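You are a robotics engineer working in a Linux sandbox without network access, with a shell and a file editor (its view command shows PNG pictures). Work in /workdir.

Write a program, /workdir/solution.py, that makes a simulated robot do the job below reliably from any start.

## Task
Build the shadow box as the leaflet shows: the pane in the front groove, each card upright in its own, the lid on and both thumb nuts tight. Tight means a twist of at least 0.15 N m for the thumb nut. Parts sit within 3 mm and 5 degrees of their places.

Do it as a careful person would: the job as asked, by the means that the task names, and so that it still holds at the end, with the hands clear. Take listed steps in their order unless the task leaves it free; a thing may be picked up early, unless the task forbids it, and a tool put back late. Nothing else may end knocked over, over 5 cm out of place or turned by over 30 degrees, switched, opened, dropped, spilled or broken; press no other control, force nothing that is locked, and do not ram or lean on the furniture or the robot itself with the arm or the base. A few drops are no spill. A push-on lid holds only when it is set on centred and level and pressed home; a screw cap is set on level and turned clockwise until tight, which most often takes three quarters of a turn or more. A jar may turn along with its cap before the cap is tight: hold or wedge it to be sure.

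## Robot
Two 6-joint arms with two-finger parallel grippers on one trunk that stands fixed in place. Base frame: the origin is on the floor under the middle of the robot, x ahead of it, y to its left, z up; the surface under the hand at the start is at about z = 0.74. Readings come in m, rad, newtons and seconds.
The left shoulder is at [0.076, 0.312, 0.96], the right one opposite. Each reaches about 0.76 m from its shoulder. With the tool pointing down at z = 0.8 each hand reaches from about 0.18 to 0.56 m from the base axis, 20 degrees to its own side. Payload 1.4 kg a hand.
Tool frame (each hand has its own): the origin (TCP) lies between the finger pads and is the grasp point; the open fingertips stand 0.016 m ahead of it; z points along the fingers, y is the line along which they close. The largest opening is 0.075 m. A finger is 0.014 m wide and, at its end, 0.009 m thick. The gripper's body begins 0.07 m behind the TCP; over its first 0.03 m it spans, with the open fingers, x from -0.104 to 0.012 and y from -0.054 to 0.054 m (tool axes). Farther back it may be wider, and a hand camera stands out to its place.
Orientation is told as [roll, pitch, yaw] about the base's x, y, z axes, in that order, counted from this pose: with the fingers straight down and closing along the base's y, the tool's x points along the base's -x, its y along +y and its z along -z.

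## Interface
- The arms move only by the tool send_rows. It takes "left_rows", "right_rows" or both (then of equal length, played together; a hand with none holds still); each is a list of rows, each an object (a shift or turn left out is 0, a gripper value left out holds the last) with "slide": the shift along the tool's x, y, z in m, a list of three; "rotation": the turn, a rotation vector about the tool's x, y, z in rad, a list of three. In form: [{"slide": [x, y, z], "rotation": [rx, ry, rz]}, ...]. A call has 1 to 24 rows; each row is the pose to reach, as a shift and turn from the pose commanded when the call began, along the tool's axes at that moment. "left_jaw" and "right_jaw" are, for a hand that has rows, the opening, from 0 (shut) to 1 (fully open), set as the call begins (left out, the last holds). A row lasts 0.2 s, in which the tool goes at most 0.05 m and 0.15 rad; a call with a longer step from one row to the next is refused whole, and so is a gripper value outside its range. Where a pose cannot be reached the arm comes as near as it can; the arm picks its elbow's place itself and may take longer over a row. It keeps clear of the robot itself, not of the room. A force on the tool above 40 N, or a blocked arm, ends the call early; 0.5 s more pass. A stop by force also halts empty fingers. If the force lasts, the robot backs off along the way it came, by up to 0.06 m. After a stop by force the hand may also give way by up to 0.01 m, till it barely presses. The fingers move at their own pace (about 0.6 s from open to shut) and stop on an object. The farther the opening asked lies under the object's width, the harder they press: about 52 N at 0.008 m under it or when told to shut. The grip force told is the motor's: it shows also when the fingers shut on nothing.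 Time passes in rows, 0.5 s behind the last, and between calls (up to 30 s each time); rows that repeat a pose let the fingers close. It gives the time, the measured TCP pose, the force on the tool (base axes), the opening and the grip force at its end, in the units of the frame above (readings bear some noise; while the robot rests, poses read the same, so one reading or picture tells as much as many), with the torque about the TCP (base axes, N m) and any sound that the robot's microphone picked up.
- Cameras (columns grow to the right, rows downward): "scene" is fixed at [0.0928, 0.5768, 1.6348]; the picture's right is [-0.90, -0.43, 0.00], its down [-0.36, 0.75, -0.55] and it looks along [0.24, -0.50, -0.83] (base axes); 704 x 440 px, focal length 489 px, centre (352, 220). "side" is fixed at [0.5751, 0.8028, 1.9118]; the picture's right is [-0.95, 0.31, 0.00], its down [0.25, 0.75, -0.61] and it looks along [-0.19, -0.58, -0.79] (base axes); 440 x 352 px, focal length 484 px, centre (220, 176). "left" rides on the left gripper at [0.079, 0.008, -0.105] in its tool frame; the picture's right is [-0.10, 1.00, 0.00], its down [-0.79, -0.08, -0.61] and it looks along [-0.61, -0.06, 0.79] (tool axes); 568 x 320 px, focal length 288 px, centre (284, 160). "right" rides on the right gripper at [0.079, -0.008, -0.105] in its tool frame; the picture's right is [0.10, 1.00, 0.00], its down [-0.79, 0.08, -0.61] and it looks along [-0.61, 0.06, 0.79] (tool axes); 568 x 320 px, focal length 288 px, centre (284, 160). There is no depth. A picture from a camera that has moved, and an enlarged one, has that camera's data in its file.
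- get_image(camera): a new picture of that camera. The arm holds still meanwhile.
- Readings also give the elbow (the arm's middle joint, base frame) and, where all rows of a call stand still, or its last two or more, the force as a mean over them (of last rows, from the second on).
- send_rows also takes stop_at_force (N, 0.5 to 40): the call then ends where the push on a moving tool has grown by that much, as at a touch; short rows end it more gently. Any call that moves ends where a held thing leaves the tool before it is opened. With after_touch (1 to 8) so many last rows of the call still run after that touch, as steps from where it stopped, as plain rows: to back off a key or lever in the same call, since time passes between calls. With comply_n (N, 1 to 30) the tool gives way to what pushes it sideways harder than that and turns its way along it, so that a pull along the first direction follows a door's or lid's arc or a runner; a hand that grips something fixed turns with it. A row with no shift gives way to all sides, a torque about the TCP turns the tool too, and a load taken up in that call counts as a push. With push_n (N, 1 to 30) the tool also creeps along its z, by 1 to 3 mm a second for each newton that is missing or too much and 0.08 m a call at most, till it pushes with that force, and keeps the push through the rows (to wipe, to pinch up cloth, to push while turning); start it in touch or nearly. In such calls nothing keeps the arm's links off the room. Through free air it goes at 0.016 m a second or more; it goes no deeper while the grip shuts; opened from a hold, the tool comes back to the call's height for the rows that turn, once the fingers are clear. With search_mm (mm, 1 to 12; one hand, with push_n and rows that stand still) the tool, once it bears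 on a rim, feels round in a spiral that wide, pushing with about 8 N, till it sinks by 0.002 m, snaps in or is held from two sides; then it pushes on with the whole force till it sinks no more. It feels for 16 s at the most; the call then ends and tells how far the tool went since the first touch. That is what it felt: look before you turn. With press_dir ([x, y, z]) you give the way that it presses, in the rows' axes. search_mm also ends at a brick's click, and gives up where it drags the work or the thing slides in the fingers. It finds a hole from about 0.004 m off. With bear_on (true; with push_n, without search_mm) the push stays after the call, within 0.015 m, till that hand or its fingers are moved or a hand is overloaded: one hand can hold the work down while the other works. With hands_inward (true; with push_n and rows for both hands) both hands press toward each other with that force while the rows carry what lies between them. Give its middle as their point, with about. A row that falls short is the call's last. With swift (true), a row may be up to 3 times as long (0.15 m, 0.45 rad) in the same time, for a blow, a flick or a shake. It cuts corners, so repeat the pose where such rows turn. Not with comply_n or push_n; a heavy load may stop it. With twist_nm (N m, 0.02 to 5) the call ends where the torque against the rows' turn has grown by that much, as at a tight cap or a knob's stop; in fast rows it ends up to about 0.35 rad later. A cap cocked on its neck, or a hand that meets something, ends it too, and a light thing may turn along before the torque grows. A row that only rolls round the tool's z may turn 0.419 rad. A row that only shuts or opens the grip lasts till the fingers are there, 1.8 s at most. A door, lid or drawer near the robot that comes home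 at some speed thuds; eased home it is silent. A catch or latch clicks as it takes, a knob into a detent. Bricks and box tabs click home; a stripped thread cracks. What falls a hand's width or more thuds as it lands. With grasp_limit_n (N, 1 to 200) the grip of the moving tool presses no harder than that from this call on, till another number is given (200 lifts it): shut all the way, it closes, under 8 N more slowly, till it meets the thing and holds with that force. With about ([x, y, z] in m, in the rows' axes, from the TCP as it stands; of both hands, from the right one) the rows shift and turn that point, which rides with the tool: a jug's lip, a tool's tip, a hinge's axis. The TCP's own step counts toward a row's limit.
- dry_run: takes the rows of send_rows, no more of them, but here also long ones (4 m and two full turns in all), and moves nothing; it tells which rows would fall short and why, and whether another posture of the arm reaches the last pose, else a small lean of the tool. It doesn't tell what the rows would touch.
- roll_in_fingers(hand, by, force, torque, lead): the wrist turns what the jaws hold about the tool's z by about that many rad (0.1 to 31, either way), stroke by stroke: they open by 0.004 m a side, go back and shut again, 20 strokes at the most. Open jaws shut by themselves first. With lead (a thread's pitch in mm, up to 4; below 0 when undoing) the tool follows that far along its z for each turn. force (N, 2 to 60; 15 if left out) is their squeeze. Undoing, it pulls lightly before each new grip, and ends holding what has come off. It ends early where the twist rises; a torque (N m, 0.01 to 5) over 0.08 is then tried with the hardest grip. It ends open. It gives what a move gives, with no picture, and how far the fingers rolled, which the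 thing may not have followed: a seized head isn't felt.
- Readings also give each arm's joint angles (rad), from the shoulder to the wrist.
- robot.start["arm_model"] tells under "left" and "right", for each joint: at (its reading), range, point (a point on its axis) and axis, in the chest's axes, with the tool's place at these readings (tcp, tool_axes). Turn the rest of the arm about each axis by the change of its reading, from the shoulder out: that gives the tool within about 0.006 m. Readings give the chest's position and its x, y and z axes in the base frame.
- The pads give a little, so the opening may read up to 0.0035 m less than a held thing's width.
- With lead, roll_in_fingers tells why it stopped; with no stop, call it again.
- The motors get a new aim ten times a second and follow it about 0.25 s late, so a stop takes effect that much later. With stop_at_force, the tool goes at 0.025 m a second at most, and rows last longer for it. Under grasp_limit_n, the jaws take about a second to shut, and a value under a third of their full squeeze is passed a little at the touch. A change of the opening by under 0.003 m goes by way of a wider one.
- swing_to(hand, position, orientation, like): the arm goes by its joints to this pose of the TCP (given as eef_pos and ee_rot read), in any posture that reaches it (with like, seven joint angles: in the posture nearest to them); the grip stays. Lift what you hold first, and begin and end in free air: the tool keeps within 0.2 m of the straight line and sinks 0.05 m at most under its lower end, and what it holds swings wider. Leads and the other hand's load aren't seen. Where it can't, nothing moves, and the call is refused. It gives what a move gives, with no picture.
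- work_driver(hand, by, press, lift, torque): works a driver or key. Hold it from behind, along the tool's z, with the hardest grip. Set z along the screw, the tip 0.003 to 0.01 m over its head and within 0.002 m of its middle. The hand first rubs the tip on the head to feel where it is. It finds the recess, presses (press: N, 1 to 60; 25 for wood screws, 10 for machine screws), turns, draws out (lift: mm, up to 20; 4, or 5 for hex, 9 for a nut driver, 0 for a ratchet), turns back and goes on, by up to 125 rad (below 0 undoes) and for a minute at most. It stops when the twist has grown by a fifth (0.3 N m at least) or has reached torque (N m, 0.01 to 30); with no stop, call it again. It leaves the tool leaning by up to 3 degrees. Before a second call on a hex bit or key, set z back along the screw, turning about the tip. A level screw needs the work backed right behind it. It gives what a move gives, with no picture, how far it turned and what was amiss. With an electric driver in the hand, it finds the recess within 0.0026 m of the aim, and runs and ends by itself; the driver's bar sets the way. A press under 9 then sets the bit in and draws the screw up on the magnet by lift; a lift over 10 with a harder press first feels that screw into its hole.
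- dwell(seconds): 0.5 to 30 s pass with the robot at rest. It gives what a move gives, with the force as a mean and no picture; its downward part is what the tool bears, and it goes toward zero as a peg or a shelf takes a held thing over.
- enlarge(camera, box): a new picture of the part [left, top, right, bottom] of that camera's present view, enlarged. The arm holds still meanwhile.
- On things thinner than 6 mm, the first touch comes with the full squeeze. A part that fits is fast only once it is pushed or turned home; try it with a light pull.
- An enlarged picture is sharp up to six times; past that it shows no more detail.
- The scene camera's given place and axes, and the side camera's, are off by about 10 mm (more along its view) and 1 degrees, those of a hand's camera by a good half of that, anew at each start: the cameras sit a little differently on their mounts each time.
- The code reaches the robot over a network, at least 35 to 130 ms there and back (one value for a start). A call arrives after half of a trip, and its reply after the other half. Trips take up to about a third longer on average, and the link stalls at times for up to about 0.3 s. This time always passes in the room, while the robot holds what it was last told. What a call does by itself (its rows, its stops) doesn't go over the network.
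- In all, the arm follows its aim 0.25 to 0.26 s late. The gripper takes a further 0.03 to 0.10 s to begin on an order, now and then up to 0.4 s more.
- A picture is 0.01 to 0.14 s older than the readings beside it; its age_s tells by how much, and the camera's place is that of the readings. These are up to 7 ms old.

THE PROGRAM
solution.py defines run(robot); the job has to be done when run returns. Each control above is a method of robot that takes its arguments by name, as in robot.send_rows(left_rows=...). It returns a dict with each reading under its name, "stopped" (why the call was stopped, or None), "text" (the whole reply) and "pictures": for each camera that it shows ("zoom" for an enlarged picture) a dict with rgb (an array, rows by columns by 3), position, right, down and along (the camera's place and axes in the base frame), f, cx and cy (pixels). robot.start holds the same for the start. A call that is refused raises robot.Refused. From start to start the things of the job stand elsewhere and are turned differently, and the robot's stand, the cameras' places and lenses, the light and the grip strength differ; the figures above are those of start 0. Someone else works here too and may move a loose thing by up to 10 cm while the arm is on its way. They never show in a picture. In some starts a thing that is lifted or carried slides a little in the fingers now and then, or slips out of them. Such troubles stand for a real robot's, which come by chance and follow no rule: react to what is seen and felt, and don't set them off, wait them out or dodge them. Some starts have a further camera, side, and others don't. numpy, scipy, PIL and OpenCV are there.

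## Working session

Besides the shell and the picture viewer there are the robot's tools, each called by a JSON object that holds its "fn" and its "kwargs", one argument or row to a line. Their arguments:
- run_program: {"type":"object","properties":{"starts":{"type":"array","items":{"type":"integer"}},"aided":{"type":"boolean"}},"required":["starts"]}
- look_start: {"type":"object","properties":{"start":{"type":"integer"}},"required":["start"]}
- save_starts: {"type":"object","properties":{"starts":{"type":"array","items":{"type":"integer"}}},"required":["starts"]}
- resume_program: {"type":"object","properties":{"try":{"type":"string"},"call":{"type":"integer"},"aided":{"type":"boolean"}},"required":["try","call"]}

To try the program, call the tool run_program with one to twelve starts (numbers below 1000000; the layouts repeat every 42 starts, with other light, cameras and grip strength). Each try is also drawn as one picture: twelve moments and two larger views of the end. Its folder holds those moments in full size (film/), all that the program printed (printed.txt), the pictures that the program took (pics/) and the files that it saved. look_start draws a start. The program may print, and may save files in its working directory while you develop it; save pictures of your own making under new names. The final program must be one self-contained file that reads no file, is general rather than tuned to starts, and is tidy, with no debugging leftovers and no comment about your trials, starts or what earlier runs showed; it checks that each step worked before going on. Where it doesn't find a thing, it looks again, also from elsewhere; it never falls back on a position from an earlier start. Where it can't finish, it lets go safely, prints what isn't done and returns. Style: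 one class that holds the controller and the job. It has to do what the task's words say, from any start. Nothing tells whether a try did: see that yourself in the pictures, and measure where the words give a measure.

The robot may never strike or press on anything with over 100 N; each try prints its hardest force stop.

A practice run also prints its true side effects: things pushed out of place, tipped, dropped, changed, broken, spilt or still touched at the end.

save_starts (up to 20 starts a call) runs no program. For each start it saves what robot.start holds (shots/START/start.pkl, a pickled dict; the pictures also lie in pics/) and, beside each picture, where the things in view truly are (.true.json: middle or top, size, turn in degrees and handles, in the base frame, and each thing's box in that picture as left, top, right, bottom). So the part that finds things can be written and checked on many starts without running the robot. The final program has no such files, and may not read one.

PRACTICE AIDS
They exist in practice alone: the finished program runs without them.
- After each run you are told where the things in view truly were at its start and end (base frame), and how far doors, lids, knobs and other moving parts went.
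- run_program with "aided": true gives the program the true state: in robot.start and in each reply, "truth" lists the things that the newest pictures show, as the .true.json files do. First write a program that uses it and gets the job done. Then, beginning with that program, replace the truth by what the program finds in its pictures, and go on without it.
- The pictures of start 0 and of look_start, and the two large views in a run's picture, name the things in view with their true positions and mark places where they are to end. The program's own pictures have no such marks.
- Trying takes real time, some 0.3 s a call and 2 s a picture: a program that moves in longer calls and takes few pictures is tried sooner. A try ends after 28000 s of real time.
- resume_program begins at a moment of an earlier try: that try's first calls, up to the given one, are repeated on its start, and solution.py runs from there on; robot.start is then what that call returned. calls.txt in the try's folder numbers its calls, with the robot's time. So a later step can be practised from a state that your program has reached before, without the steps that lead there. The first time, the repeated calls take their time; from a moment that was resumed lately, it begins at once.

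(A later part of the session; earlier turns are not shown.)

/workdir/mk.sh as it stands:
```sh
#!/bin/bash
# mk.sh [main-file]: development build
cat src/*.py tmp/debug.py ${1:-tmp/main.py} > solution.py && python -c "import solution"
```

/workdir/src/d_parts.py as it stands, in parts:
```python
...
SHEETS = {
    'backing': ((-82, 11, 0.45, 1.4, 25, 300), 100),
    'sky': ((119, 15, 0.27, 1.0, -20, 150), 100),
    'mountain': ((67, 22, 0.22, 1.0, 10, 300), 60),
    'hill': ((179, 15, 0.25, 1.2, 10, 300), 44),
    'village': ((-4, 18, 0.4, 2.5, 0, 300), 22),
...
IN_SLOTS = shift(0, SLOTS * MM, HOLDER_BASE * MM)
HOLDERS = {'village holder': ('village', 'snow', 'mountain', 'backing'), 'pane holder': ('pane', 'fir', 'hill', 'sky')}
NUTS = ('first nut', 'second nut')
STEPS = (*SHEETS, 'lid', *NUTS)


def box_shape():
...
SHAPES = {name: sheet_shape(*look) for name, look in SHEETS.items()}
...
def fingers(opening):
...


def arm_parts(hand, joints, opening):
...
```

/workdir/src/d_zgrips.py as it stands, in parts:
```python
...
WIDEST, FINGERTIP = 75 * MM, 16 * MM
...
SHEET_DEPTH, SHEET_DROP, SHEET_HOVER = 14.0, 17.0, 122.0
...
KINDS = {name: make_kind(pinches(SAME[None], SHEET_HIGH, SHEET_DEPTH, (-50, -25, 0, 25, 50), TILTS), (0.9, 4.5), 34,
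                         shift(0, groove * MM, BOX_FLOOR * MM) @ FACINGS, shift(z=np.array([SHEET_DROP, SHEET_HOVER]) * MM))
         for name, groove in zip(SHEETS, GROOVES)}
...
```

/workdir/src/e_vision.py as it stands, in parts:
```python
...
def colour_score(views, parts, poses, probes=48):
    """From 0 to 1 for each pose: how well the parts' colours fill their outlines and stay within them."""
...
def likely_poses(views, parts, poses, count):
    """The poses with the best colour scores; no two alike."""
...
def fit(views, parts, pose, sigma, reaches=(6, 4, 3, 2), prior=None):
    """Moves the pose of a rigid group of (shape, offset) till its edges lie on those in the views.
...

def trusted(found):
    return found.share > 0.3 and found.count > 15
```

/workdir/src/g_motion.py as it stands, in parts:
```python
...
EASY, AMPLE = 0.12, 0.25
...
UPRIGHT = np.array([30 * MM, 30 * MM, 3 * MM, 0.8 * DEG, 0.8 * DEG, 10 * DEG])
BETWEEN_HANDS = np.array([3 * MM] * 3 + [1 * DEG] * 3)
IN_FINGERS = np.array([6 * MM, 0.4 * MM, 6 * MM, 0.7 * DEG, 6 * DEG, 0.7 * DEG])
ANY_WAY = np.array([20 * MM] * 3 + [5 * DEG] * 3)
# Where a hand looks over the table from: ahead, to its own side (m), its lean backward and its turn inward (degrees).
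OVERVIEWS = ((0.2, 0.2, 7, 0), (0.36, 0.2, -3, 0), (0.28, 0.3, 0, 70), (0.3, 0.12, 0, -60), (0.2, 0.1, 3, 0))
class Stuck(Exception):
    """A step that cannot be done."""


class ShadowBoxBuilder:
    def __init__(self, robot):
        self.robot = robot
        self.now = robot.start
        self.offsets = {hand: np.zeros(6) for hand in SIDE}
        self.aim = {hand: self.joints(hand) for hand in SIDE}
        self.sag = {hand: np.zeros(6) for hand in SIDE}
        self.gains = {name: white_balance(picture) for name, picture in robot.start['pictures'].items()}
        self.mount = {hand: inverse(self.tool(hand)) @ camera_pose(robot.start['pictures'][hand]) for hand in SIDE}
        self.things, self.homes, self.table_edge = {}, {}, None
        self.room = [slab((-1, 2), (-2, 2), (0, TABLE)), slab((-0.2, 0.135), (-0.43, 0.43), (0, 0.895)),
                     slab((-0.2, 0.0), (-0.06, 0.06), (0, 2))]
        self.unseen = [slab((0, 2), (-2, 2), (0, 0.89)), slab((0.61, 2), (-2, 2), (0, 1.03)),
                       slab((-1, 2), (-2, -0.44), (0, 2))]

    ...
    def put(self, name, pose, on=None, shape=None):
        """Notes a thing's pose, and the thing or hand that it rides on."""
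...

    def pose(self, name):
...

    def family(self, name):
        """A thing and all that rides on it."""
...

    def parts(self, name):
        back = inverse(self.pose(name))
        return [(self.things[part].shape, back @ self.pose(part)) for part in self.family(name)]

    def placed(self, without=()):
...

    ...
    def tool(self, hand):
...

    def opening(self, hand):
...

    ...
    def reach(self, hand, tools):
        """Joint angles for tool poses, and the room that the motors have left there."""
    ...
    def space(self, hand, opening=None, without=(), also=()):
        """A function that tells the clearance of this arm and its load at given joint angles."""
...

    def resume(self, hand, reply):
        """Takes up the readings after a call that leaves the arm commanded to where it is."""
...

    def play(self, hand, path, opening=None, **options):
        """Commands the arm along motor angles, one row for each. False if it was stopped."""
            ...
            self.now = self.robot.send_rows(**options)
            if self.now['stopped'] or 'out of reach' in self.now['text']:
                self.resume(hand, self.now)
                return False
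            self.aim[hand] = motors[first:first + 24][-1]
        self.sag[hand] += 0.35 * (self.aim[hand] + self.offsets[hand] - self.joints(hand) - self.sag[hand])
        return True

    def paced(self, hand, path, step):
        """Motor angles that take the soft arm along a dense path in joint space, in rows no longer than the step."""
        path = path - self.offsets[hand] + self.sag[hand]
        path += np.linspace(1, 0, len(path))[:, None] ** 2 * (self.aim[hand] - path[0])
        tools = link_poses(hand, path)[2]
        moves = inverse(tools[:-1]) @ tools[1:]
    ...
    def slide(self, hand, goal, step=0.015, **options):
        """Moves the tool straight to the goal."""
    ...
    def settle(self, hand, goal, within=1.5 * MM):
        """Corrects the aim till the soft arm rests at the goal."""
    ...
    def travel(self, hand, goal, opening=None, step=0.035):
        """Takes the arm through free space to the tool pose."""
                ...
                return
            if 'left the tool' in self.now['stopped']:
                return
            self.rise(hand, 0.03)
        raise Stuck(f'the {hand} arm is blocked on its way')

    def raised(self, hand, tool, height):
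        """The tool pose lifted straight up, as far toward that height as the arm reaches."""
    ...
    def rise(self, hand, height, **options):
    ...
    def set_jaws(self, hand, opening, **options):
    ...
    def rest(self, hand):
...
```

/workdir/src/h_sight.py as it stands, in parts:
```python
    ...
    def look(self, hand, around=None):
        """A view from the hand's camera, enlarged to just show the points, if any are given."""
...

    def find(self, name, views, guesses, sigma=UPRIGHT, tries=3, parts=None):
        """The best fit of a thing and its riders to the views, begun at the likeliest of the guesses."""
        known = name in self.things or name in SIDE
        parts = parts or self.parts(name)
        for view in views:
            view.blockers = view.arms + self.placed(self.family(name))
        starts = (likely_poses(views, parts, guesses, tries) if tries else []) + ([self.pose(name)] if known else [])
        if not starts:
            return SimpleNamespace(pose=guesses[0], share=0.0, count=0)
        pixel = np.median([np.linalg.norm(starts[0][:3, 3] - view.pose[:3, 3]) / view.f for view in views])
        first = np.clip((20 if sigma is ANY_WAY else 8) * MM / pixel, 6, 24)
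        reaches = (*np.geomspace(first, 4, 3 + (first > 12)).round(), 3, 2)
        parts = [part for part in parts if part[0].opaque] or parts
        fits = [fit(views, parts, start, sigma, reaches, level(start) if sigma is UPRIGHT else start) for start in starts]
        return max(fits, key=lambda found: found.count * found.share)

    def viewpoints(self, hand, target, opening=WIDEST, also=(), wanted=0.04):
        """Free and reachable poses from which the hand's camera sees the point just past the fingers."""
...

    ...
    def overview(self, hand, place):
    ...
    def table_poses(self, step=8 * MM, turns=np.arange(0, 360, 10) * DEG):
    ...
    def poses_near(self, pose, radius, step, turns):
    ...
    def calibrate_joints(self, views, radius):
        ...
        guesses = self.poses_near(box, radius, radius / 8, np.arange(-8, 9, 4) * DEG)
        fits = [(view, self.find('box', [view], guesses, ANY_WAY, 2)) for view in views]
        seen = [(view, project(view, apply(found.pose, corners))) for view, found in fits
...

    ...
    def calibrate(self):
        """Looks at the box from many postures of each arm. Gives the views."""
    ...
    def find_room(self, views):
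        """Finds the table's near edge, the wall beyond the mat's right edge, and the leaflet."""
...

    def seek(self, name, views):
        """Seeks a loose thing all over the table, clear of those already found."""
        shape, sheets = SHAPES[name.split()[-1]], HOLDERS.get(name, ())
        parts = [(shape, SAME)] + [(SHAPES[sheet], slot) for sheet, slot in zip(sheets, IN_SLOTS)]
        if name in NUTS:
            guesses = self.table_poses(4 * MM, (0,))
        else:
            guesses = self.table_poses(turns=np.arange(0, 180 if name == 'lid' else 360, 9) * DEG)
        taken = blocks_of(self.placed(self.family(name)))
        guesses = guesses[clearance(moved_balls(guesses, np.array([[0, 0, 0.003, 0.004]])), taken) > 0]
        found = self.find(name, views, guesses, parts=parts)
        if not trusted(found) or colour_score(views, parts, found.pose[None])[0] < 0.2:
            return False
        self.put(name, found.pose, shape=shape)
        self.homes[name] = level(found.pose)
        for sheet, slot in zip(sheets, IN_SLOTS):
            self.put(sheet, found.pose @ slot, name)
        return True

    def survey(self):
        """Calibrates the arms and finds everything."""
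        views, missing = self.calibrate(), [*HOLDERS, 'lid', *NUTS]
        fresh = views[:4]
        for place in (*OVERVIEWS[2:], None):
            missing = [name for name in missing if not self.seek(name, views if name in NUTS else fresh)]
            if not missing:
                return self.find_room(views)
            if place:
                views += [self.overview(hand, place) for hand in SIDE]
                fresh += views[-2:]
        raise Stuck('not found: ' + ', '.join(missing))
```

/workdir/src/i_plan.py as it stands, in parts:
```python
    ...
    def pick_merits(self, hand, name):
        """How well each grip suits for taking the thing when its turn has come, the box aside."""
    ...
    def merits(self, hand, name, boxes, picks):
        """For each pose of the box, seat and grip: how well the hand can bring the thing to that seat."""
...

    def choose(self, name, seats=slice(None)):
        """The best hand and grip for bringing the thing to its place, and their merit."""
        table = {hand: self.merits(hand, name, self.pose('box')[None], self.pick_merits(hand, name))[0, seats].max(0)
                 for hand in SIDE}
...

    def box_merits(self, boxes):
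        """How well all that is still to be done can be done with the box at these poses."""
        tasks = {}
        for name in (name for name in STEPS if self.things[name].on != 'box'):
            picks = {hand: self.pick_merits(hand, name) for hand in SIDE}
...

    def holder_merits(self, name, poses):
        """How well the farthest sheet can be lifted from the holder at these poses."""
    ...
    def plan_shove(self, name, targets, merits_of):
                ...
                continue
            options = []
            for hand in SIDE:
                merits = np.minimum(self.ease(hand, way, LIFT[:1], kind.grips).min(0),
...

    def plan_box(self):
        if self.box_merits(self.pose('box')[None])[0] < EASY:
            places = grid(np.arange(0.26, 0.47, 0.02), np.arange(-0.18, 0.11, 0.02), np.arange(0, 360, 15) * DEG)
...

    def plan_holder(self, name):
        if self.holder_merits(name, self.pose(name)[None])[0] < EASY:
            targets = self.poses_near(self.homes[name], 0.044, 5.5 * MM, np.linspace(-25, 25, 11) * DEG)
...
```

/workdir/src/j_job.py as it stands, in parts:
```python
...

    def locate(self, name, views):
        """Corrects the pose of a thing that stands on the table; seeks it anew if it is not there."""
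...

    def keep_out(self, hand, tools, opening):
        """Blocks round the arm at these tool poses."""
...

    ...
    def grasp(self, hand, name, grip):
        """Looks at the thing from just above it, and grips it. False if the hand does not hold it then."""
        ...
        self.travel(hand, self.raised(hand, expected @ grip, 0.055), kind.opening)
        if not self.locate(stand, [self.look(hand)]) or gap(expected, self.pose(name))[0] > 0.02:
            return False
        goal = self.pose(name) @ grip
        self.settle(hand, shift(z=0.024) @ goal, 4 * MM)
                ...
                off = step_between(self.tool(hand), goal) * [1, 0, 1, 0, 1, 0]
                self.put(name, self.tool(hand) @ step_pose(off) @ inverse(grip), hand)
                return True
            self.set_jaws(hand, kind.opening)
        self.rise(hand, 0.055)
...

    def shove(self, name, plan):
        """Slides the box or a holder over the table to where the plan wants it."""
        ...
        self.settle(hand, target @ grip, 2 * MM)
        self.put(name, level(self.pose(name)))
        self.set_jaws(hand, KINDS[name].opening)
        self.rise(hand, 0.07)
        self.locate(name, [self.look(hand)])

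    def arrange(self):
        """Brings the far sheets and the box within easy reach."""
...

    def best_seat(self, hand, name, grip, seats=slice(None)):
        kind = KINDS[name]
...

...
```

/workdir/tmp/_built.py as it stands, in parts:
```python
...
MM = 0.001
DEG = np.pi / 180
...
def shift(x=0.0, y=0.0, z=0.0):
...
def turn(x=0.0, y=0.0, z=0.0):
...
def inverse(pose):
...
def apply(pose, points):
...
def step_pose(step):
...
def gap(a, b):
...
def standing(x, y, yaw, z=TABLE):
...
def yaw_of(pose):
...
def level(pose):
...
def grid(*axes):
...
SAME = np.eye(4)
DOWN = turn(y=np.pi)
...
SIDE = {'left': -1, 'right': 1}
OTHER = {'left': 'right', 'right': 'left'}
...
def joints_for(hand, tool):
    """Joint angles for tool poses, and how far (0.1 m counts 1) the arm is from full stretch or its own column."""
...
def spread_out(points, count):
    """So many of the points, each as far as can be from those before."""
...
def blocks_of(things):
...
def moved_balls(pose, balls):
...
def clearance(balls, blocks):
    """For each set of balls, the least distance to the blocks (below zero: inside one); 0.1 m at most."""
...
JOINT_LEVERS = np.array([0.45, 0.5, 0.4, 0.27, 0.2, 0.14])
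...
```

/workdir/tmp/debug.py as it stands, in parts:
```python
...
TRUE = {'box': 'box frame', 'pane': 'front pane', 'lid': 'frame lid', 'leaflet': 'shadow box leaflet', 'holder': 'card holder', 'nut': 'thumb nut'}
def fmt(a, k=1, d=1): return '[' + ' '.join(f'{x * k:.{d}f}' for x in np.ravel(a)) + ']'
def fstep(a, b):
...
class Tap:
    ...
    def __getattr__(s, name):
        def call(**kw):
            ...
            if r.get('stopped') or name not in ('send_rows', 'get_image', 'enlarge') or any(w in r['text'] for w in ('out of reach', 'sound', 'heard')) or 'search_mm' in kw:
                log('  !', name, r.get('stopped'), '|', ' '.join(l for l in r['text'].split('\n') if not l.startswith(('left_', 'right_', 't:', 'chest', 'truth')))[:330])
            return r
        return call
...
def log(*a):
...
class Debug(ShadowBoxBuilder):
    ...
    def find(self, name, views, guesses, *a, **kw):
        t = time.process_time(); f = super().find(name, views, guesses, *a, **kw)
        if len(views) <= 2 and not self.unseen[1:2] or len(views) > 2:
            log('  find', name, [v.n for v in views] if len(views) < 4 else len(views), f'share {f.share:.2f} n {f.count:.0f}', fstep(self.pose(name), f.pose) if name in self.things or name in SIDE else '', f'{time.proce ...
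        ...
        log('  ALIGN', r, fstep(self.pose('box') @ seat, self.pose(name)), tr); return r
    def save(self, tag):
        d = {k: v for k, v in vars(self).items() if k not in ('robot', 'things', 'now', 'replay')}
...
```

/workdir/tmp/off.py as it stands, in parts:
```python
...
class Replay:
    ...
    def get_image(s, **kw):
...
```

```bash
cd /workdir; python - <<'E'
p='src/h_sight.py'; s=open(p).read()
a=s.index("    def find(self"); b=s.index("    def viewpoints(")
s=s[:a]+'''    def find(self, name, views, guesses, sigma=UPRIGHT, tries=3, parts=None):
        """The best fit of a thing and its riders to the views, begun at the likeliest of the guesses."""
        parts = parts or self.parts(name)
        parts = [part for part in parts if part[0].opaque] or parts
        for view in views:
            view.blockers = view.arms + self.placed(self.family(name))
        starts = likely_poses(views, parts, guesses, tries) if len(guesses) > tries and parts[0][0].opaque else guesses
        if not len(starts):
            return SimpleNamespace(pose=guesses[0], share=0.0, count=0)
        pixel = np.median([np.linalg.norm(starts[0][:3, 3] - view.pose[:3, 3]) / view.f for view in views])
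        first = np.clip((20 if sigma is ANY_WAY else 8) * MM / pixel, 6, 24)
        reaches = (*np.geomspace(first, 4, 3 + (first > 12)).round(), 3, 2)
        return best_of(fit(views, parts, start, sigma, reaches, level(start) if sigma is UPRIGHT else start)
                       for start in starts)

'''+s[b:]
s=s.replace('''        fits = [(view, self.find('box', [view], guesses, ANY_WAY, 2)) for view in views]''','''        fits = [(view, best_of([self.find('box', [view], guesses, ANY_WAY, 2), self.find('box', [view], [box], ANY_WAY)]))
                for view in views]''')
a=s.index("    def seek(self")
s=s[:a]+'''    def seek(self, name, views):
        """Seeks a thing on the table, clear of the others: round its last place if it had one, else everywhere."""
        step, new = (4 if name in NUTS else 8) * MM, name not in self.things
        if new:
            shape, sheets = SHAPES[name.split()[-1]], HOLDERS.get(name, ())
            parts = [(shape, SAME)] + [(SHAPES[sheet], slot) for sheet, slot in zip(sheets, IN_SLOTS)]
            guesses = self.table_poses(step, np.arange(0, TURNS.get(name, 360), 9) * DEG)
        else:
            parts, turns = self.parts(name), np.arange(-63, 64, 9) * (name not in NUTS)
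            guesses = self.poses_near(level(self.pose(name)), 0.136, step, np.unique(turns) * DEG)
        taken, middle = blocks_of(self.placed(self.family(name))), np.array([[0, 0, 0.003, 0.013]])
        found = self.find(name, views, guesses[clearance(moved_balls(guesses, middle), taken) > 0], parts=parts)
        alone = best_of(self.find(name, [view], [found.pose], BETWEEN_HANDS, parts=parts) for view in views)
        if not trusted(alone) or colour_score(views, parts, found.pose[None])[0] < 0.2:
            return False
        if new or gap(found.pose, self.pose(name))[0] > 0.025:
            self.homes[name] = level(found.pose)
        self.put(name, found.pose, shape=parts[0][0])
        for sheet, slot in zip(HOLDERS.get(name, ()) * new, IN_SLOTS):
            self.put(sheet, found.pose @ slot, name)
        return True

    def locate(self, name, views):
        """Corrects the pose of a thing that stands on the table. False if the views do not show it."""
        found = self.find(name, views, [self.pose(name)])
        if found.share < 0.45:
            near = self.poses_near(self.pose(name), 20 * MM, 4 * MM, np.arange(-6, 7, 3) * DEG)
            found = best_of([found, self.find(name, views, near)])
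        if trusted(found):
            self.put(name, found.pose)
        return trusted(found) or self.seek(name, views)

    def hunt(self, name):
        """Looks for a thing that has left its place, from one overview after another."""
        views = []
        for place in OVERVIEWS:
            views += [self.overview(hand, place) for hand in self.free_hands()]
            if self.seek(name, views):
                return
        raise Stuck(f'the {name} was not found again')

    def survey(self):
        """Calibrates the arms and finds everything."""
        views, missing = self.calibrate(), [*HOLDERS, 'lid', *NUTS]
        fresh = views[:4]
        for place in (*OVERVIEWS[2:], None):
            missing = [name for name in missing if not self.seek(name, views if name in NUTS else fresh)]
            if not missing:
                return self.find_room(views)
            if place:
                views += [self.overview(hand, place) for hand in SIDE]
                fresh += views[-2:]
        raise Stuck('not found: ' + ', '.join(missing))
'''
open(p,'w').write(s)

p='src/e_vision.py'; s=open(p).read()
s=s.replace('''def trusted(found):
    return found.share > 0.3 and found.count > 15
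''','''def best_of(fits):
    return max(fits, key=lambda found: found.count * found.share)


def trusted(found):
    return found.share > 0.33 and found.count > 18
''')
open(p,'w').write(s)

p='src/d_parts.py'; s=open(p).read()
s=s.replace("STEPS = (*SHEETS, 'lid', *NUTS)\n","STEPS = (*SHEETS, 'lid', *NUTS)\nTURNS = {'lid': 180, **dict.fromkeys(NUTS, 1)}\n")
open(p,'w').write(s)

p='src/g_motion.py'; s=open(p).read()
s=s.replace('''    """A step that cannot be done."""
''','''    """A step that cannot be done as things stand."""


class Slipped(Stuck):
    """The held thing has left the fingers."""
''')
s=s.replace("ANY_WAY =","ON_SEAT = np.array([1.5 * MM, 1.5 * MM, 8 * MM, 1.5 * DEG, 3 * DEG, 1 * DEG])\nANY_WAY =")
s=s.replace("self.things, self.homes, self.table_edge = {}, {}, None","self.things, self.homes, self.taken_at, self.table_edge, self.done = {}, {}, {}, None, []")
s=s.replace('''    def parts(self, name):''','''    def free_hands(self):
        return [hand for hand in SIDE if not self.family(hand)]

    def parts(self, name):''')
s=s.replace('''            if self.now['stopped'] or 'out of reach' in self.now['text']:
                self.resume(hand, self.now)
                return False
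            self.aim[hand] = motors[first:first + 24][-1]
''','''            self.aim[hand] = motors[first:first + 24][-1]
            stopped = self.now['stopped'] or 'out of reach' in self.now['text']
            if stopped or 'push_n' in options:
                self.aim[hand] = self.joints(hand) - self.offsets[hand]
            if self.family(hand) and ('left the tool' in self.now['text'] or self.opening(hand) < 0.7 * MM):
                raise Slipped(f'the {self.family(hand)[0]} slipped out of the {hand} hand')
            if stopped:
                return False
''')
a=s.index("    def resume(self"); b=s.index("    def play(self")
s=s[:a]+s[b:]
s=s.replace('''            if 'left the tool' in self.now['stopped']:
                return
''','')
open(p,'w').write(s)

p='src/i_plan.py'; s=open(p).read()
s=s.replace('''            options = []
            for hand in SIDE:''','''            options = []
            for hand in self.free_hands():''')
s=s.replace("for name in (name for name in STEPS if self.things[name].on != 'box'):","for name in STEPS[len(self.done):]:")
s=s.replace('''        if self.box_merits(self.pose('box')[None])[0] < EASY:''','''        if not self.done and self.box_merits(self.pose('box')[None])[0] < EASY:''')
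s=s.replace('''        if self.holder_merits(name, self.pose(name)[None])[0] < EASY:''','''        if self.family(name)[1:] and self.holder_merits(name, self.pose(name)[None])[0] < (0.03 if self.done else EASY):''')
open(p,'w').write(s)

p='src/j_job.py'; s=open(p).read()
a=s.index("    def locate(self"); b=s.index("    def keep_out(")
s=s[:a]+s[b:]
s=s.replace('''        if not self.locate(stand, [self.look(hand)]) or gap(expected, self.pose(name))[0] > 0.02:
            return False
''','''        if not self.locate(stand, [self.look(hand)]):
            self.hunt(stand)
            return False
        if gap(expected, self.pose(name))[0] > 0.022:
            return False
''')
s=s.replace('''                self.put(name, self.tool(hand) @ step_pose(off) @ inverse(grip), hand)
''','''                self.put(name, self.tool(hand) @ step_pose(off) @ inverse(grip), hand)
                self.taken_at[hand] = self.tool(hand)
''')
s=s.replace('''        self.put(name, level(self.pose(name)))
        self.set_jaws(hand, KINDS[name].opening)
        self.rise(hand, 0.07)
        self.locate(name, [self.look(hand)])
''','''        self.release(hand, name, level(self.pose(name)))
        if not self.locate(name, [self.look(hand)]):
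            self.hunt(name)
''')
s=s.replace('''    def shove(self, name, plan):''','''    def release(self, hand, name, pose, on=None):
        """Lets go of the thing, which then lies at this pose, and lifts the hand off."""
        self.put(name, pose, on)
        self.set_jaws(hand, 16 * MM if name in SHEETS else KINDS[name].opening)
        self.rise(hand, 0.06)

    def shove(self, name, plan):''')
a=s.index("    def best_seat(self")
s=s[:a]+'''    def best_seat(self, hand, name, grip):
        seats = KINDS[name].seats[self.open_seats(name)]
        rooms = [self.reach(hand, self.pose('box') @ seats @ move @ grip)[1] for move in KINDS[name].moves]
        return seats[np.min(rooms, axis=0).argmax()]

    def watch(self, hand, name, grip, seat, anew=False):
        """Sends the other hand to where its camera will show the thing going to its seat (anew: not where it is)."""
        other, tools = OTHER[hand], self.pose('box') @ seat @ KINDS[name].moves @ grip
        target = apply(self.pose('box'), [seat[0, 3] / 2, seat[1, 3] / 2, 0.12])
        options = self.viewpoints(other, target, also=self.keep_out(hand, [*tools, self.pose(name) @ grip], 0.02))
        marks = apply(tools[-1] @ inverse(grip), spread_out(self.things[name].shape.points, 16))
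        eyes = (options.tools @ self.mount[other])[:, None, None, :3, 3]
        lines = marks[:, None] + (eyes - marks[:, None]) * np.linspace(0.03, 0.7, 20)[:, None]
        worker = blocks_of(arm_parts(hand, joints_for(hand, tools[-1])[0], KINDS[name].widths[0]))
        seen = (clearance(np.concatenate([lines, 0 * lines[..., :1]], -1), worker) > 0).mean(1)
        face_on = np.minimum(abs(options.sight @ tools[-1][:3, 1]), 0.6)
        way = np.linalg.norm((options.joints - self.joints(other)) * JOINT_LEVERS, axis=1)
        best = np.argmax(seen + face_on - 2 * abs(options.distance - 0.33) - 0.3 * way - anew * (way < 0.1))
        self.travel(other, options.tools[best], WIDEST)

    def observe(self, hand, name):
        """Measures the box for this hand; gives both hands' views, set to agree on it. None if it is not seen."""
        far, near = self.look(OTHER[hand], self.corners('box', name)), self.look(hand)
        if not self.locate('box', [far]):
            return None
        seen = self.pose('box')
        found = self.find('box', [near], [seen], BETWEEN_HANDS)
        if trusted(found):
            self.put('box', found.pose)
            far.pose = found.pose @ inverse(seen) @ far.pose
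        return [far, near]

    def align(self, hand, name):
        """Measures the box, and how the hand holds the thing. False if either is not seen."""
        views = self.observe(hand, name)
        if not views:
            return False
        held = self.find(hand, views, [self.tool(hand)], IN_FINGERS)
        if held.share < 0.4:
            x, z, angle = grid((-0.012, 0, 0.012), (-0.006, 0.006), np.arange(-21, 22, 7) * DEG).T
            held = best_of([held, self.find(hand, views, self.tool(hand) @ shift(x, 0, z) @ turn(y=angle), IN_FINGERS, 6)])
        if trusted(held):
            self.put(name, held.pose @ self.things[name].offset, hand)
        return trusted(held)

    def misfit(self, name, seat):
        """How far the thing's lower corners are off its seat: sideways at most, and above it at least and at most."""
        shape = self.things[name].shape
        corners = grid(*zip(shape.low[:2], shape.high[:2]), (0,)) * (name not in NUTS)
        off = apply(inverse(self.pose('box') @ seat) @ self.pose(name), corners) - corners
        return SimpleNamespace(aside=np.hypot(off[:, 0], off[:, 1]).max(), low=off[:, 2].min(), high=off[:, 2].max())

    def inspect(self, hand, name, seat, heights):
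        """Measures how a thing that was let go sits in the box, given the heights (mm) at which it may be."""
        views = self.observe(hand, name)
        if views:
            found = self.find(name, views, self.pose('box') @ seat @ shift(z=np.array(heights) * MM), ON_SEAT, len(heights))
            if trusted(found):
                self.put(name, found.pose, 'box')
                return self.misfit(name, seat)
        return None

    def seated(self, hand, name, grip, seat, heights):
        """Whether the thing is seen to sit on its seat; the other hand looks from elsewhere if it is not seen."""
        for anew in (False, True, True):
            if anew:
                self.watch(hand, name, grip, seat, anew)
            off = self.inspect(hand, name, seat, heights)
            if off:
                return off.aside < 3 * MM and off.high < 2.5 * MM
        return False

    def over(self, name, seat, height):
        """The tool pose that holds the thing so many mm above its seat."""
        return self.pose('box') @ seat @ shift(z=height * MM) @ inverse(self.things[name].offset)

    def fetch(self, name):
        """Picks the thing up, with the other hand set to watch. Gives the hand, the grip and the seat."""
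        for _ in range(5):
            self.arrange()
            hand, grip, merit = self.choose(name)
            if merit < -0.05:
                raise Stuck(f'the {name} or its place is out of reach')
            seat = self.best_seat(hand, name, grip)
            self.watch(hand, name, grip, seat)
            if self.grasp(hand, name, grip):
                self.rise(hand, 0.13)
                return hand, grip, seat
        raise Stuck(f'the {name} could not be picked up')

    def centre(self, hand, name, seat, height, leeway):
        """Brings the held thing to that height (mm) straight above its seat. False if that cannot be seen to be so."""
        self.travel(hand, self.raised(hand, self.over(name, seat, height + 17), 0.012), step=0.025)
        self.play(hand, [self.aim[hand]])
        for attempt in range(7):
            box = self.pose('box')
            if not self.align(hand, name) or gap(box, self.pose('box'))[0] > 0.02:
                return False
            off = self.misfit(name, seat)
            if off.aside < (leeway + 0.15 * attempt) * MM and off.high < (height + 4) * MM:
                return True
            self.slide(hand, self.over(name, seat, height), 0.006, stop_at_force=12)
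            self.settle(hand, self.over(name, seat, height), MM)
        return False

    def lower(self, hand, name, seat, height):
        return self.slide(hand, self.over(name, seat, height), 0.005, stop_at_force=12)

    def set_down(self, name, lowering):
        """Fetches the thing and tries to lower it into place, backing off and looking anew after each miss."""
        hand, grip, seat = self.fetch(name)
        for attempt in range(6):
            if lowering(hand, name, seat):
                return hand, grip, seat
            self.rise(hand, max(KINDS[name].moves[-1][2, 3] - self.misfit(name, seat).low, 0.005), step=0.008)
            if not self.locate('box', [self.look(OTHER[hand])]):
                self.hunt('box')
            seat = self.best_seat(hand, name, grip)
            self.watch(hand, name, grip, seat, attempt % 2 == 0)
        raise Stuck(f'the {name} does not go into its place')

    # ------------------------------------------------------------ the steps of the leaflet

    def lower_sheet(self, hand, name, seat):
        if not self.centre(hand, name, seat, 105, 2.0):
            return False
        for height in (88, 55):
            if not (self.lower(hand, name, seat, height) and self.align(hand, name)):
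                return False
            off = self.misfit(name, seat)
            if off.aside > 4.5 * MM or off.low > (height + 8) * MM:
                return False
        return self.lower(hand, name, seat, SHEET_DROP)

    def insert(self, name):
        """Slides a sheet down its groove, and presses it home if it stays high."""
        hand, grip, seat = self.set_down(name, self.lower_sheet)
        self.release(hand, name, self.pose('box') @ seat, 'box')
        for _ in range(3):
            if self.seated(hand, name, grip, seat, (0, 6, 12, 18)):
                return
            self.set_jaws(hand, 0)
            self.slide(hand, self.pose('box') @ seat @ shift(z=SHEET_DEPTH * MM) @ grip, 0.005, stop_at_force=10)
            self.release(hand, name, self.pose('box') @ seat, 'box')
        raise Stuck(f'the {name} does not sit in its groove')

    def lower_lid(self, hand, name, seat):
        if not self.centre(hand, name, seat, 21, 1.2):
            return False
        self.lower(hand, name, seat, 0)
        return self.align(hand, name) and self.misfit(name, seat).high < 7 * MM

    def put_lid_on(self, name):
        hand, grip, seat = self.set_down(name, self.lower_lid)
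        self.lower(hand, name, seat, -1)
        self.release(hand, name, self.pose('box') @ seat, 'box')
        if not self.seated(hand, name, grip, seat, (0, 6)):
            raise Stuck('the lid does not lie on the box')

    def lower_nut(self, hand, name, seat):
        """Sets the nut on the stud, feeling for its tip if need be."""
        if not self.centre(hand, name, seat, 13, 1.2):
            return False
        self.lower(hand, name, seat, THREAD_START - 3)
        for feel in (False, True):
            if feel:
                self.play(hand, [self.aim[hand]] * 6, push_n=8, search_mm=4)
            if not self.align(hand, name):
                return False
            off = self.misfit(name, seat)
            if off.aside < 2 * MM and off.low < (THREAD_START + 1.5) * MM:
                return True
        return False

    def stroke_range(self, hand, name, seat):
        """The angles about the stud, from the seat's, between which the hand can turn the nut clockwise."""
        angles = np.arange(-60, 61) * 0.05
        joints, room = self.reach(hand, self.round_stud(seat, angles))
        free = self.space(hand, NUT_JAWS, self.family('box'))(joints)
        blocked = np.flatnonzero((room < min(0.1, room[60])) | (free < min(0.02, free[60])))
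        low, high = blocked[blocked < 60].max(initial=0) + 1, blocked[blocked > 60].min(initial=120) - 1
        middle = np.clip(60, min(low + 25, (low + high) // 2), max(high - 25, (low + high) // 2))
        return angles[min(high, middle + 25)], angles[max(low, middle - 25)]

    def round_stud(self, seat, angles):
        return self.pose('box') @ seat @ turn(z=angles) @ shift(z=6.5 * MM + FINGERTIP) @ DOWN

    def roll(self, hand, seat, end, step=0.025, **options):
        """Turns the hand about the stud to that angle. Gives the angle turned, and whether it was stopped."""
        def angle():
            return yaw_of(inverse(self.pose('box') @ seat) @ self.tool(hand) @ DOWN)

        start = angle()
        path = joints_for(hand, self.round_stud(seat, np.linspace(start, end, 60)))[0]
        stopped = not self.play(hand, self.paced(hand, path, step), **options)
        return start - angle(), stopped

    def screw_on(self, name):
        """Sets a nut on its stud and turns it down stroke by stroke till it is tight."""
        hand, grip, seat = self.set_down(name, self.lower_nut)
        height = self.misfit(name, seat).low
        self.put(name, self.pose('box') @ seat @ shift(z=height), 'box')
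        self.rest(OTHER[hand])
        start, end = self.stroke_range(hand, name, seat)
        total = 0.0
        while total < 9 * 2 * np.pi:
            turned, stopped = self.roll(hand, seat, end, twist_nm=0.2)
            total, height = total + max(turned, 0.5), max(height - turned / (2 * np.pi) * PITCH, 0)
            self.put(name, self.pose('box') @ seat @ shift(z=height), 'box')
            self.set_jaws(hand, NUT_JAWS)
            self.roll(hand, seat, start)
            self.locate('box', [self.look(hand)])
            self.settle(hand, self.round_stud(seat, start))
            self.set_jaws(hand, 0)
            if not KINDS[name].widths[0] < self.opening(hand) < KINDS[name].widths[1]:
                raise Stuck(f'the {name} is not on its stud')
            if stopped and self.tighten(hand, seat, start):
                break
        else:
            raise Stuck(f'the {name} does not get tight')
        self.release(hand, name, self.pose('box') @ seat, 'box')
        self.watch(hand, name, grip, seat)
        if not self.seated(hand, name, grip, seat, (0, 5)):
            raise Stuck(f'the {name} is stuck above the lid')

    def tighten(self, hand, seat, start):
        """Turns the gripped nut slowly, bearing down so that the box stays put. True if the twist is reached."""
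        path = joints_for(hand, self.round_stud(seat, start - np.r_[np.zeros(6), np.arange(1, 19) * 0.03]))[0]
        self.play(hand, path - path[0] + self.aim[hand], push_n=15, twist_nm=0.42)
        return 'torque' in (self.now['stopped'] or '')

    def put_back(self):
        """Sets down what the hands hold where it was taken from."""
        for hand in SIDE:
            if self.family(hand):
                name, place = self.family(hand)[0], self.taken_at[hand]
                self.rise(hand, 0.1)
                self.travel(hand, self.raised(hand, place, 0.04))
                self.slide(hand, place, 0.005, stop_at_force=8)
                self.release(hand, name, self.pose(name))

    def build(self):
        try:
            self.survey()
            for name in STEPS:
                (self.insert if name in SHEETS else self.screw_on if name in NUTS else self.put_lid_on)(name)
                self.done.append(name)
        except (Stuck, self.robot.Refused) as trouble:
            print(f'Stopped: {trouble}. Not done: {", ".join(STEPS[len(self.done):])}.')
            self.put_back()
        for hand in SIDE:
            self.rest(hand)
'''
open(p,'w').write(s)

p='src/i_plan.py'; s=open(p).read()
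s=s.replace('''    def choose(self, name, seats=slice(None)):
        """The best hand and grip for bringing the thing to its place, and their merit."""
''','''    def open_seats(self, name):
        """Which of a thing's seats are to be had: a nut's are not those on the other nut's stud."""
        taken = [self.things[nut].offset[0, 3] for nut in NUTS if nut in self.done]
        return np.array([all(seat[0, 3] * x < 0 for x in taken) for seat in KINDS[name].seats])

    def choose(self, name):
        """The best hand and grip for bringing the thing to its place, and their merit."""
        seats = self.open_seats(name)
''')
open(p,'w').write(s)
p='src/d_zgrips.py'; s=open(p).read()
s=s.replace("TILTS =","THREAD_START, PITCH, NUT_JAWS = 6.0, 1 * MM, 40 * MM\nTILTS =")
open(p,'w').write(s)
E
grep -n "nuts = " -B8 -A4 src/i_plan.py
```

```text
41-    def box_merits(self, boxes):
42-        """How well all that is still to be done can be done with the box at these poses."""
43-        tasks = {}
44-        for name in STEPS[len(self.done):]:
45-            picks = {hand: self.pick_merits(hand, name) for hand in SIDE}
46-            short = max(EASY + 0.05 - max(map(np.max, picks.values())), 0)
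47-            best = np.max([self.merits(hand, name, boxes, picks[hand] + short).max(2) for hand in SIDE], axis=0)
48-            tasks[name] = best.reshape(len(boxes), 2, -1).max(2)
49:        nuts = [tasks.pop(name) for name in NUTS if name in tasks]
50-        merits = [task.max(1) for task in tasks.values()] + [np.minimum(nuts[0], nuts[-1][:, ::-1]).max(1)]
51-        return 0.8 * np.min(merits, axis=0) + 0.2 * np.mean(merits, axis=0)
52-
53-    def holder_merits(self, name, poses):
```

```bash
cd /workdir; python - <<'E'
p='src/i_plan.py'; s=open(p).read()
a=s.index("    def open_seats"); b=s.index("    def box_merits")
s=s[:a]+'''    def options(self, name):
        """For each hand, seat and grip: how well the thing can be brought to its place as things stand."""
        return np.array([self.merits(hand, name, self.pose('box')[None], self.pick_merits(hand, name))[0] for hand in SIDE])

    def choose(self, name):
        """The best hand and grip for a thing, and the seats open to it. A nut leaves the other one a stud that suits."""
        table, seats = self.options(name), KINDS[name].seats
        if name in NUTS:
            ends = seats[:, 0, 3] > 0
            if name == NUTS[0]:
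                second = self.options(NUTS[1])
                end = max((False, True), key=lambda e: min(table[:, ends == e].max(), second[:, ends != e].max() + 0.02))
            else:
                end = self.things[NUTS[0]].offset[0, 3] < 0
            table, seats = table[:, ends == end], seats[ends == end]
        if table.max() < -0.05:
            raise Stuck(f'the {name} or its place is out of reach')
        hand, _, grip = np.unravel_index(table.argmax(), table.shape)
        return list(SIDE)[hand], KINDS[name].grips[grip], seats

'''+s[b:]
open(p,'w').write(s)
p='src/j_job.py'; s=open(p).read()
s=s.replace('''    def best_seat(self, hand, name, grip):
        seats = KINDS[name].seats[self.open_seats(name)]
''','''    def best_seat(self, hand, name, grip, seats):
''')
s=s.replace('''Gives the hand, the grip and the seat."""''','''Gives the hand, the grip and the open seats."""''')
s=s.replace('''            hand, grip, merit = self.choose(name)
            if merit < -0.05:
                raise Stuck(f'the {name} or its place is out of reach')
            seat = self.best_seat(hand, name, grip)
            self.watch(hand, name, grip, seat)
''','''            hand, grip, seats = self.choose(name)
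            self.watch(hand, name, grip, self.best_seat(hand, name, grip, seats))
''')
s=s.replace('''                self.rise(hand, 0.13)
                return hand, grip, seat
''','''                self.rise(hand, 0.13)
                return hand, grip, seats
''')
s=s.replace('''        hand, grip, seat = self.fetch(name)
        for attempt in range(6):
''','''        hand, grip, seats = self.fetch(name)
        for attempt in range(6):
            seat = self.best_seat(hand, name, grip, seats)
            if attempt:
                self.watch(hand, name, grip, seat, attempt % 2 == 1)
''')
s=s.replace('''            seat = self.best_seat(hand, name, grip)
            self.watch(hand, name, grip, seat, attempt % 2 == 0)
''','')
open(p,'w').write(s)

p='tmp/debug.py'; s=open(p).read()
s=s.replace("    def save(self, tag):",'''    def inspect(self, hand, name, seat, heights):
        r = super().inspect(hand, name, seat, heights); log('  INSPECT', name, r and fmt([r.aside, r.low, r.high], 1e3), self.truth_in_box(name, seat)); return r
    def truth_in_box(self, name, seat):
        tb = [t for t in TAP.truth if t['name'] == 'box frame']; tn = [t for t in TAP.truth if t['name'] == TRUE.get(name.split()[-1], name + ' card')]
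        if not (tb and tn): return ''
        tn = min(tn, key=lambda t: np.linalg.norm(t['centre'] - self.pose(name)[:3, 3])); B = standing(*tb[0]['centre'][:2], tb[0]['yaw'] * DEG) @ seat
        sh = self.things[name].shape; mid = (sh.low + sh.high) / 2
        return 'true ' + fmt(apply(inverse(B), tn['centre']) - mid, 1e3) + f" yaw {tn['yaw']} tilt {tn['tilt']} box {tb[0]['centre'][:2]} {tb[0]['yaw']}"
    def roll(self, hand, seat, end, *a, **kw):
        r = super().roll(hand, seat, end, *a, **kw)
        if kw: log(f'  roll {r[0]:.2f} {r[1]} w {self.opening(hand) * 1e3:.1f} F', fmt(self.now[hand + '_ft_force']), 'T', fmt(self.now[hand + '_wrist_torque'], 1, 2), self.truth_in_box(STEPS[len(self.done)], seat))
        return r
    def tighten(self, hand, seat, start):
        name = STEPS[len(self.done)]; t = self.truth_in_box(name, seat); t0 = self.tool(hand); r = super().tighten(hand, seat, start); log('  TIGHTEN', r, fstep(t0, self.tool(hand)), t); return r
    def hunt(self, name): log('HUNT', name); super().hunt(name)
    def seek(self, name, views):
        r = super().seek(name, views); log('  SEEK', name, r); return r
    def fetch(self, name): self.save('before ' + name); return super().fetch(name)
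    def play(self, hand, *a, **kw):
        try: return super().play(hand, *a, **kw)
        except Slipped:
            log('SLIPPED', self.family(hand)); self.save('slipped'); TAP.get_image(camera='scene'); log([t for t in TAP.truth if self.family(hand)[0].split()[-1] in t['name']]); raise
    def save(self, tag):''')
s=s.replace("""        if len(views) <= 2 and not self.unseen[1:2] or len(views) > 2:""","""        if len(views) <= 2 and not self.unseen[2:3] or len(views) > 2:""")
s=s.replace("log('  !', name, r.get('stopped'), '|', ' '.join(l for l in r['text'].split('\\n') if not l.startswith(('left_', 'right_', 't:', 'chest', 'truth')))[:330])","log('  !', name, '|', ' '.join(l for l in r['text'].split('\\n') if not l.startswith(('left_', 'right_', 't:', 'chest', 'truth')) and 'joints allow' not in l)[:330])")
open(p,'w').write(s)
E
cat > tmp/main.py <<'E'
def main(b):
    b.build(); log('DONE', b.done)
E
./mk.sh
```

```text
(no output)
```

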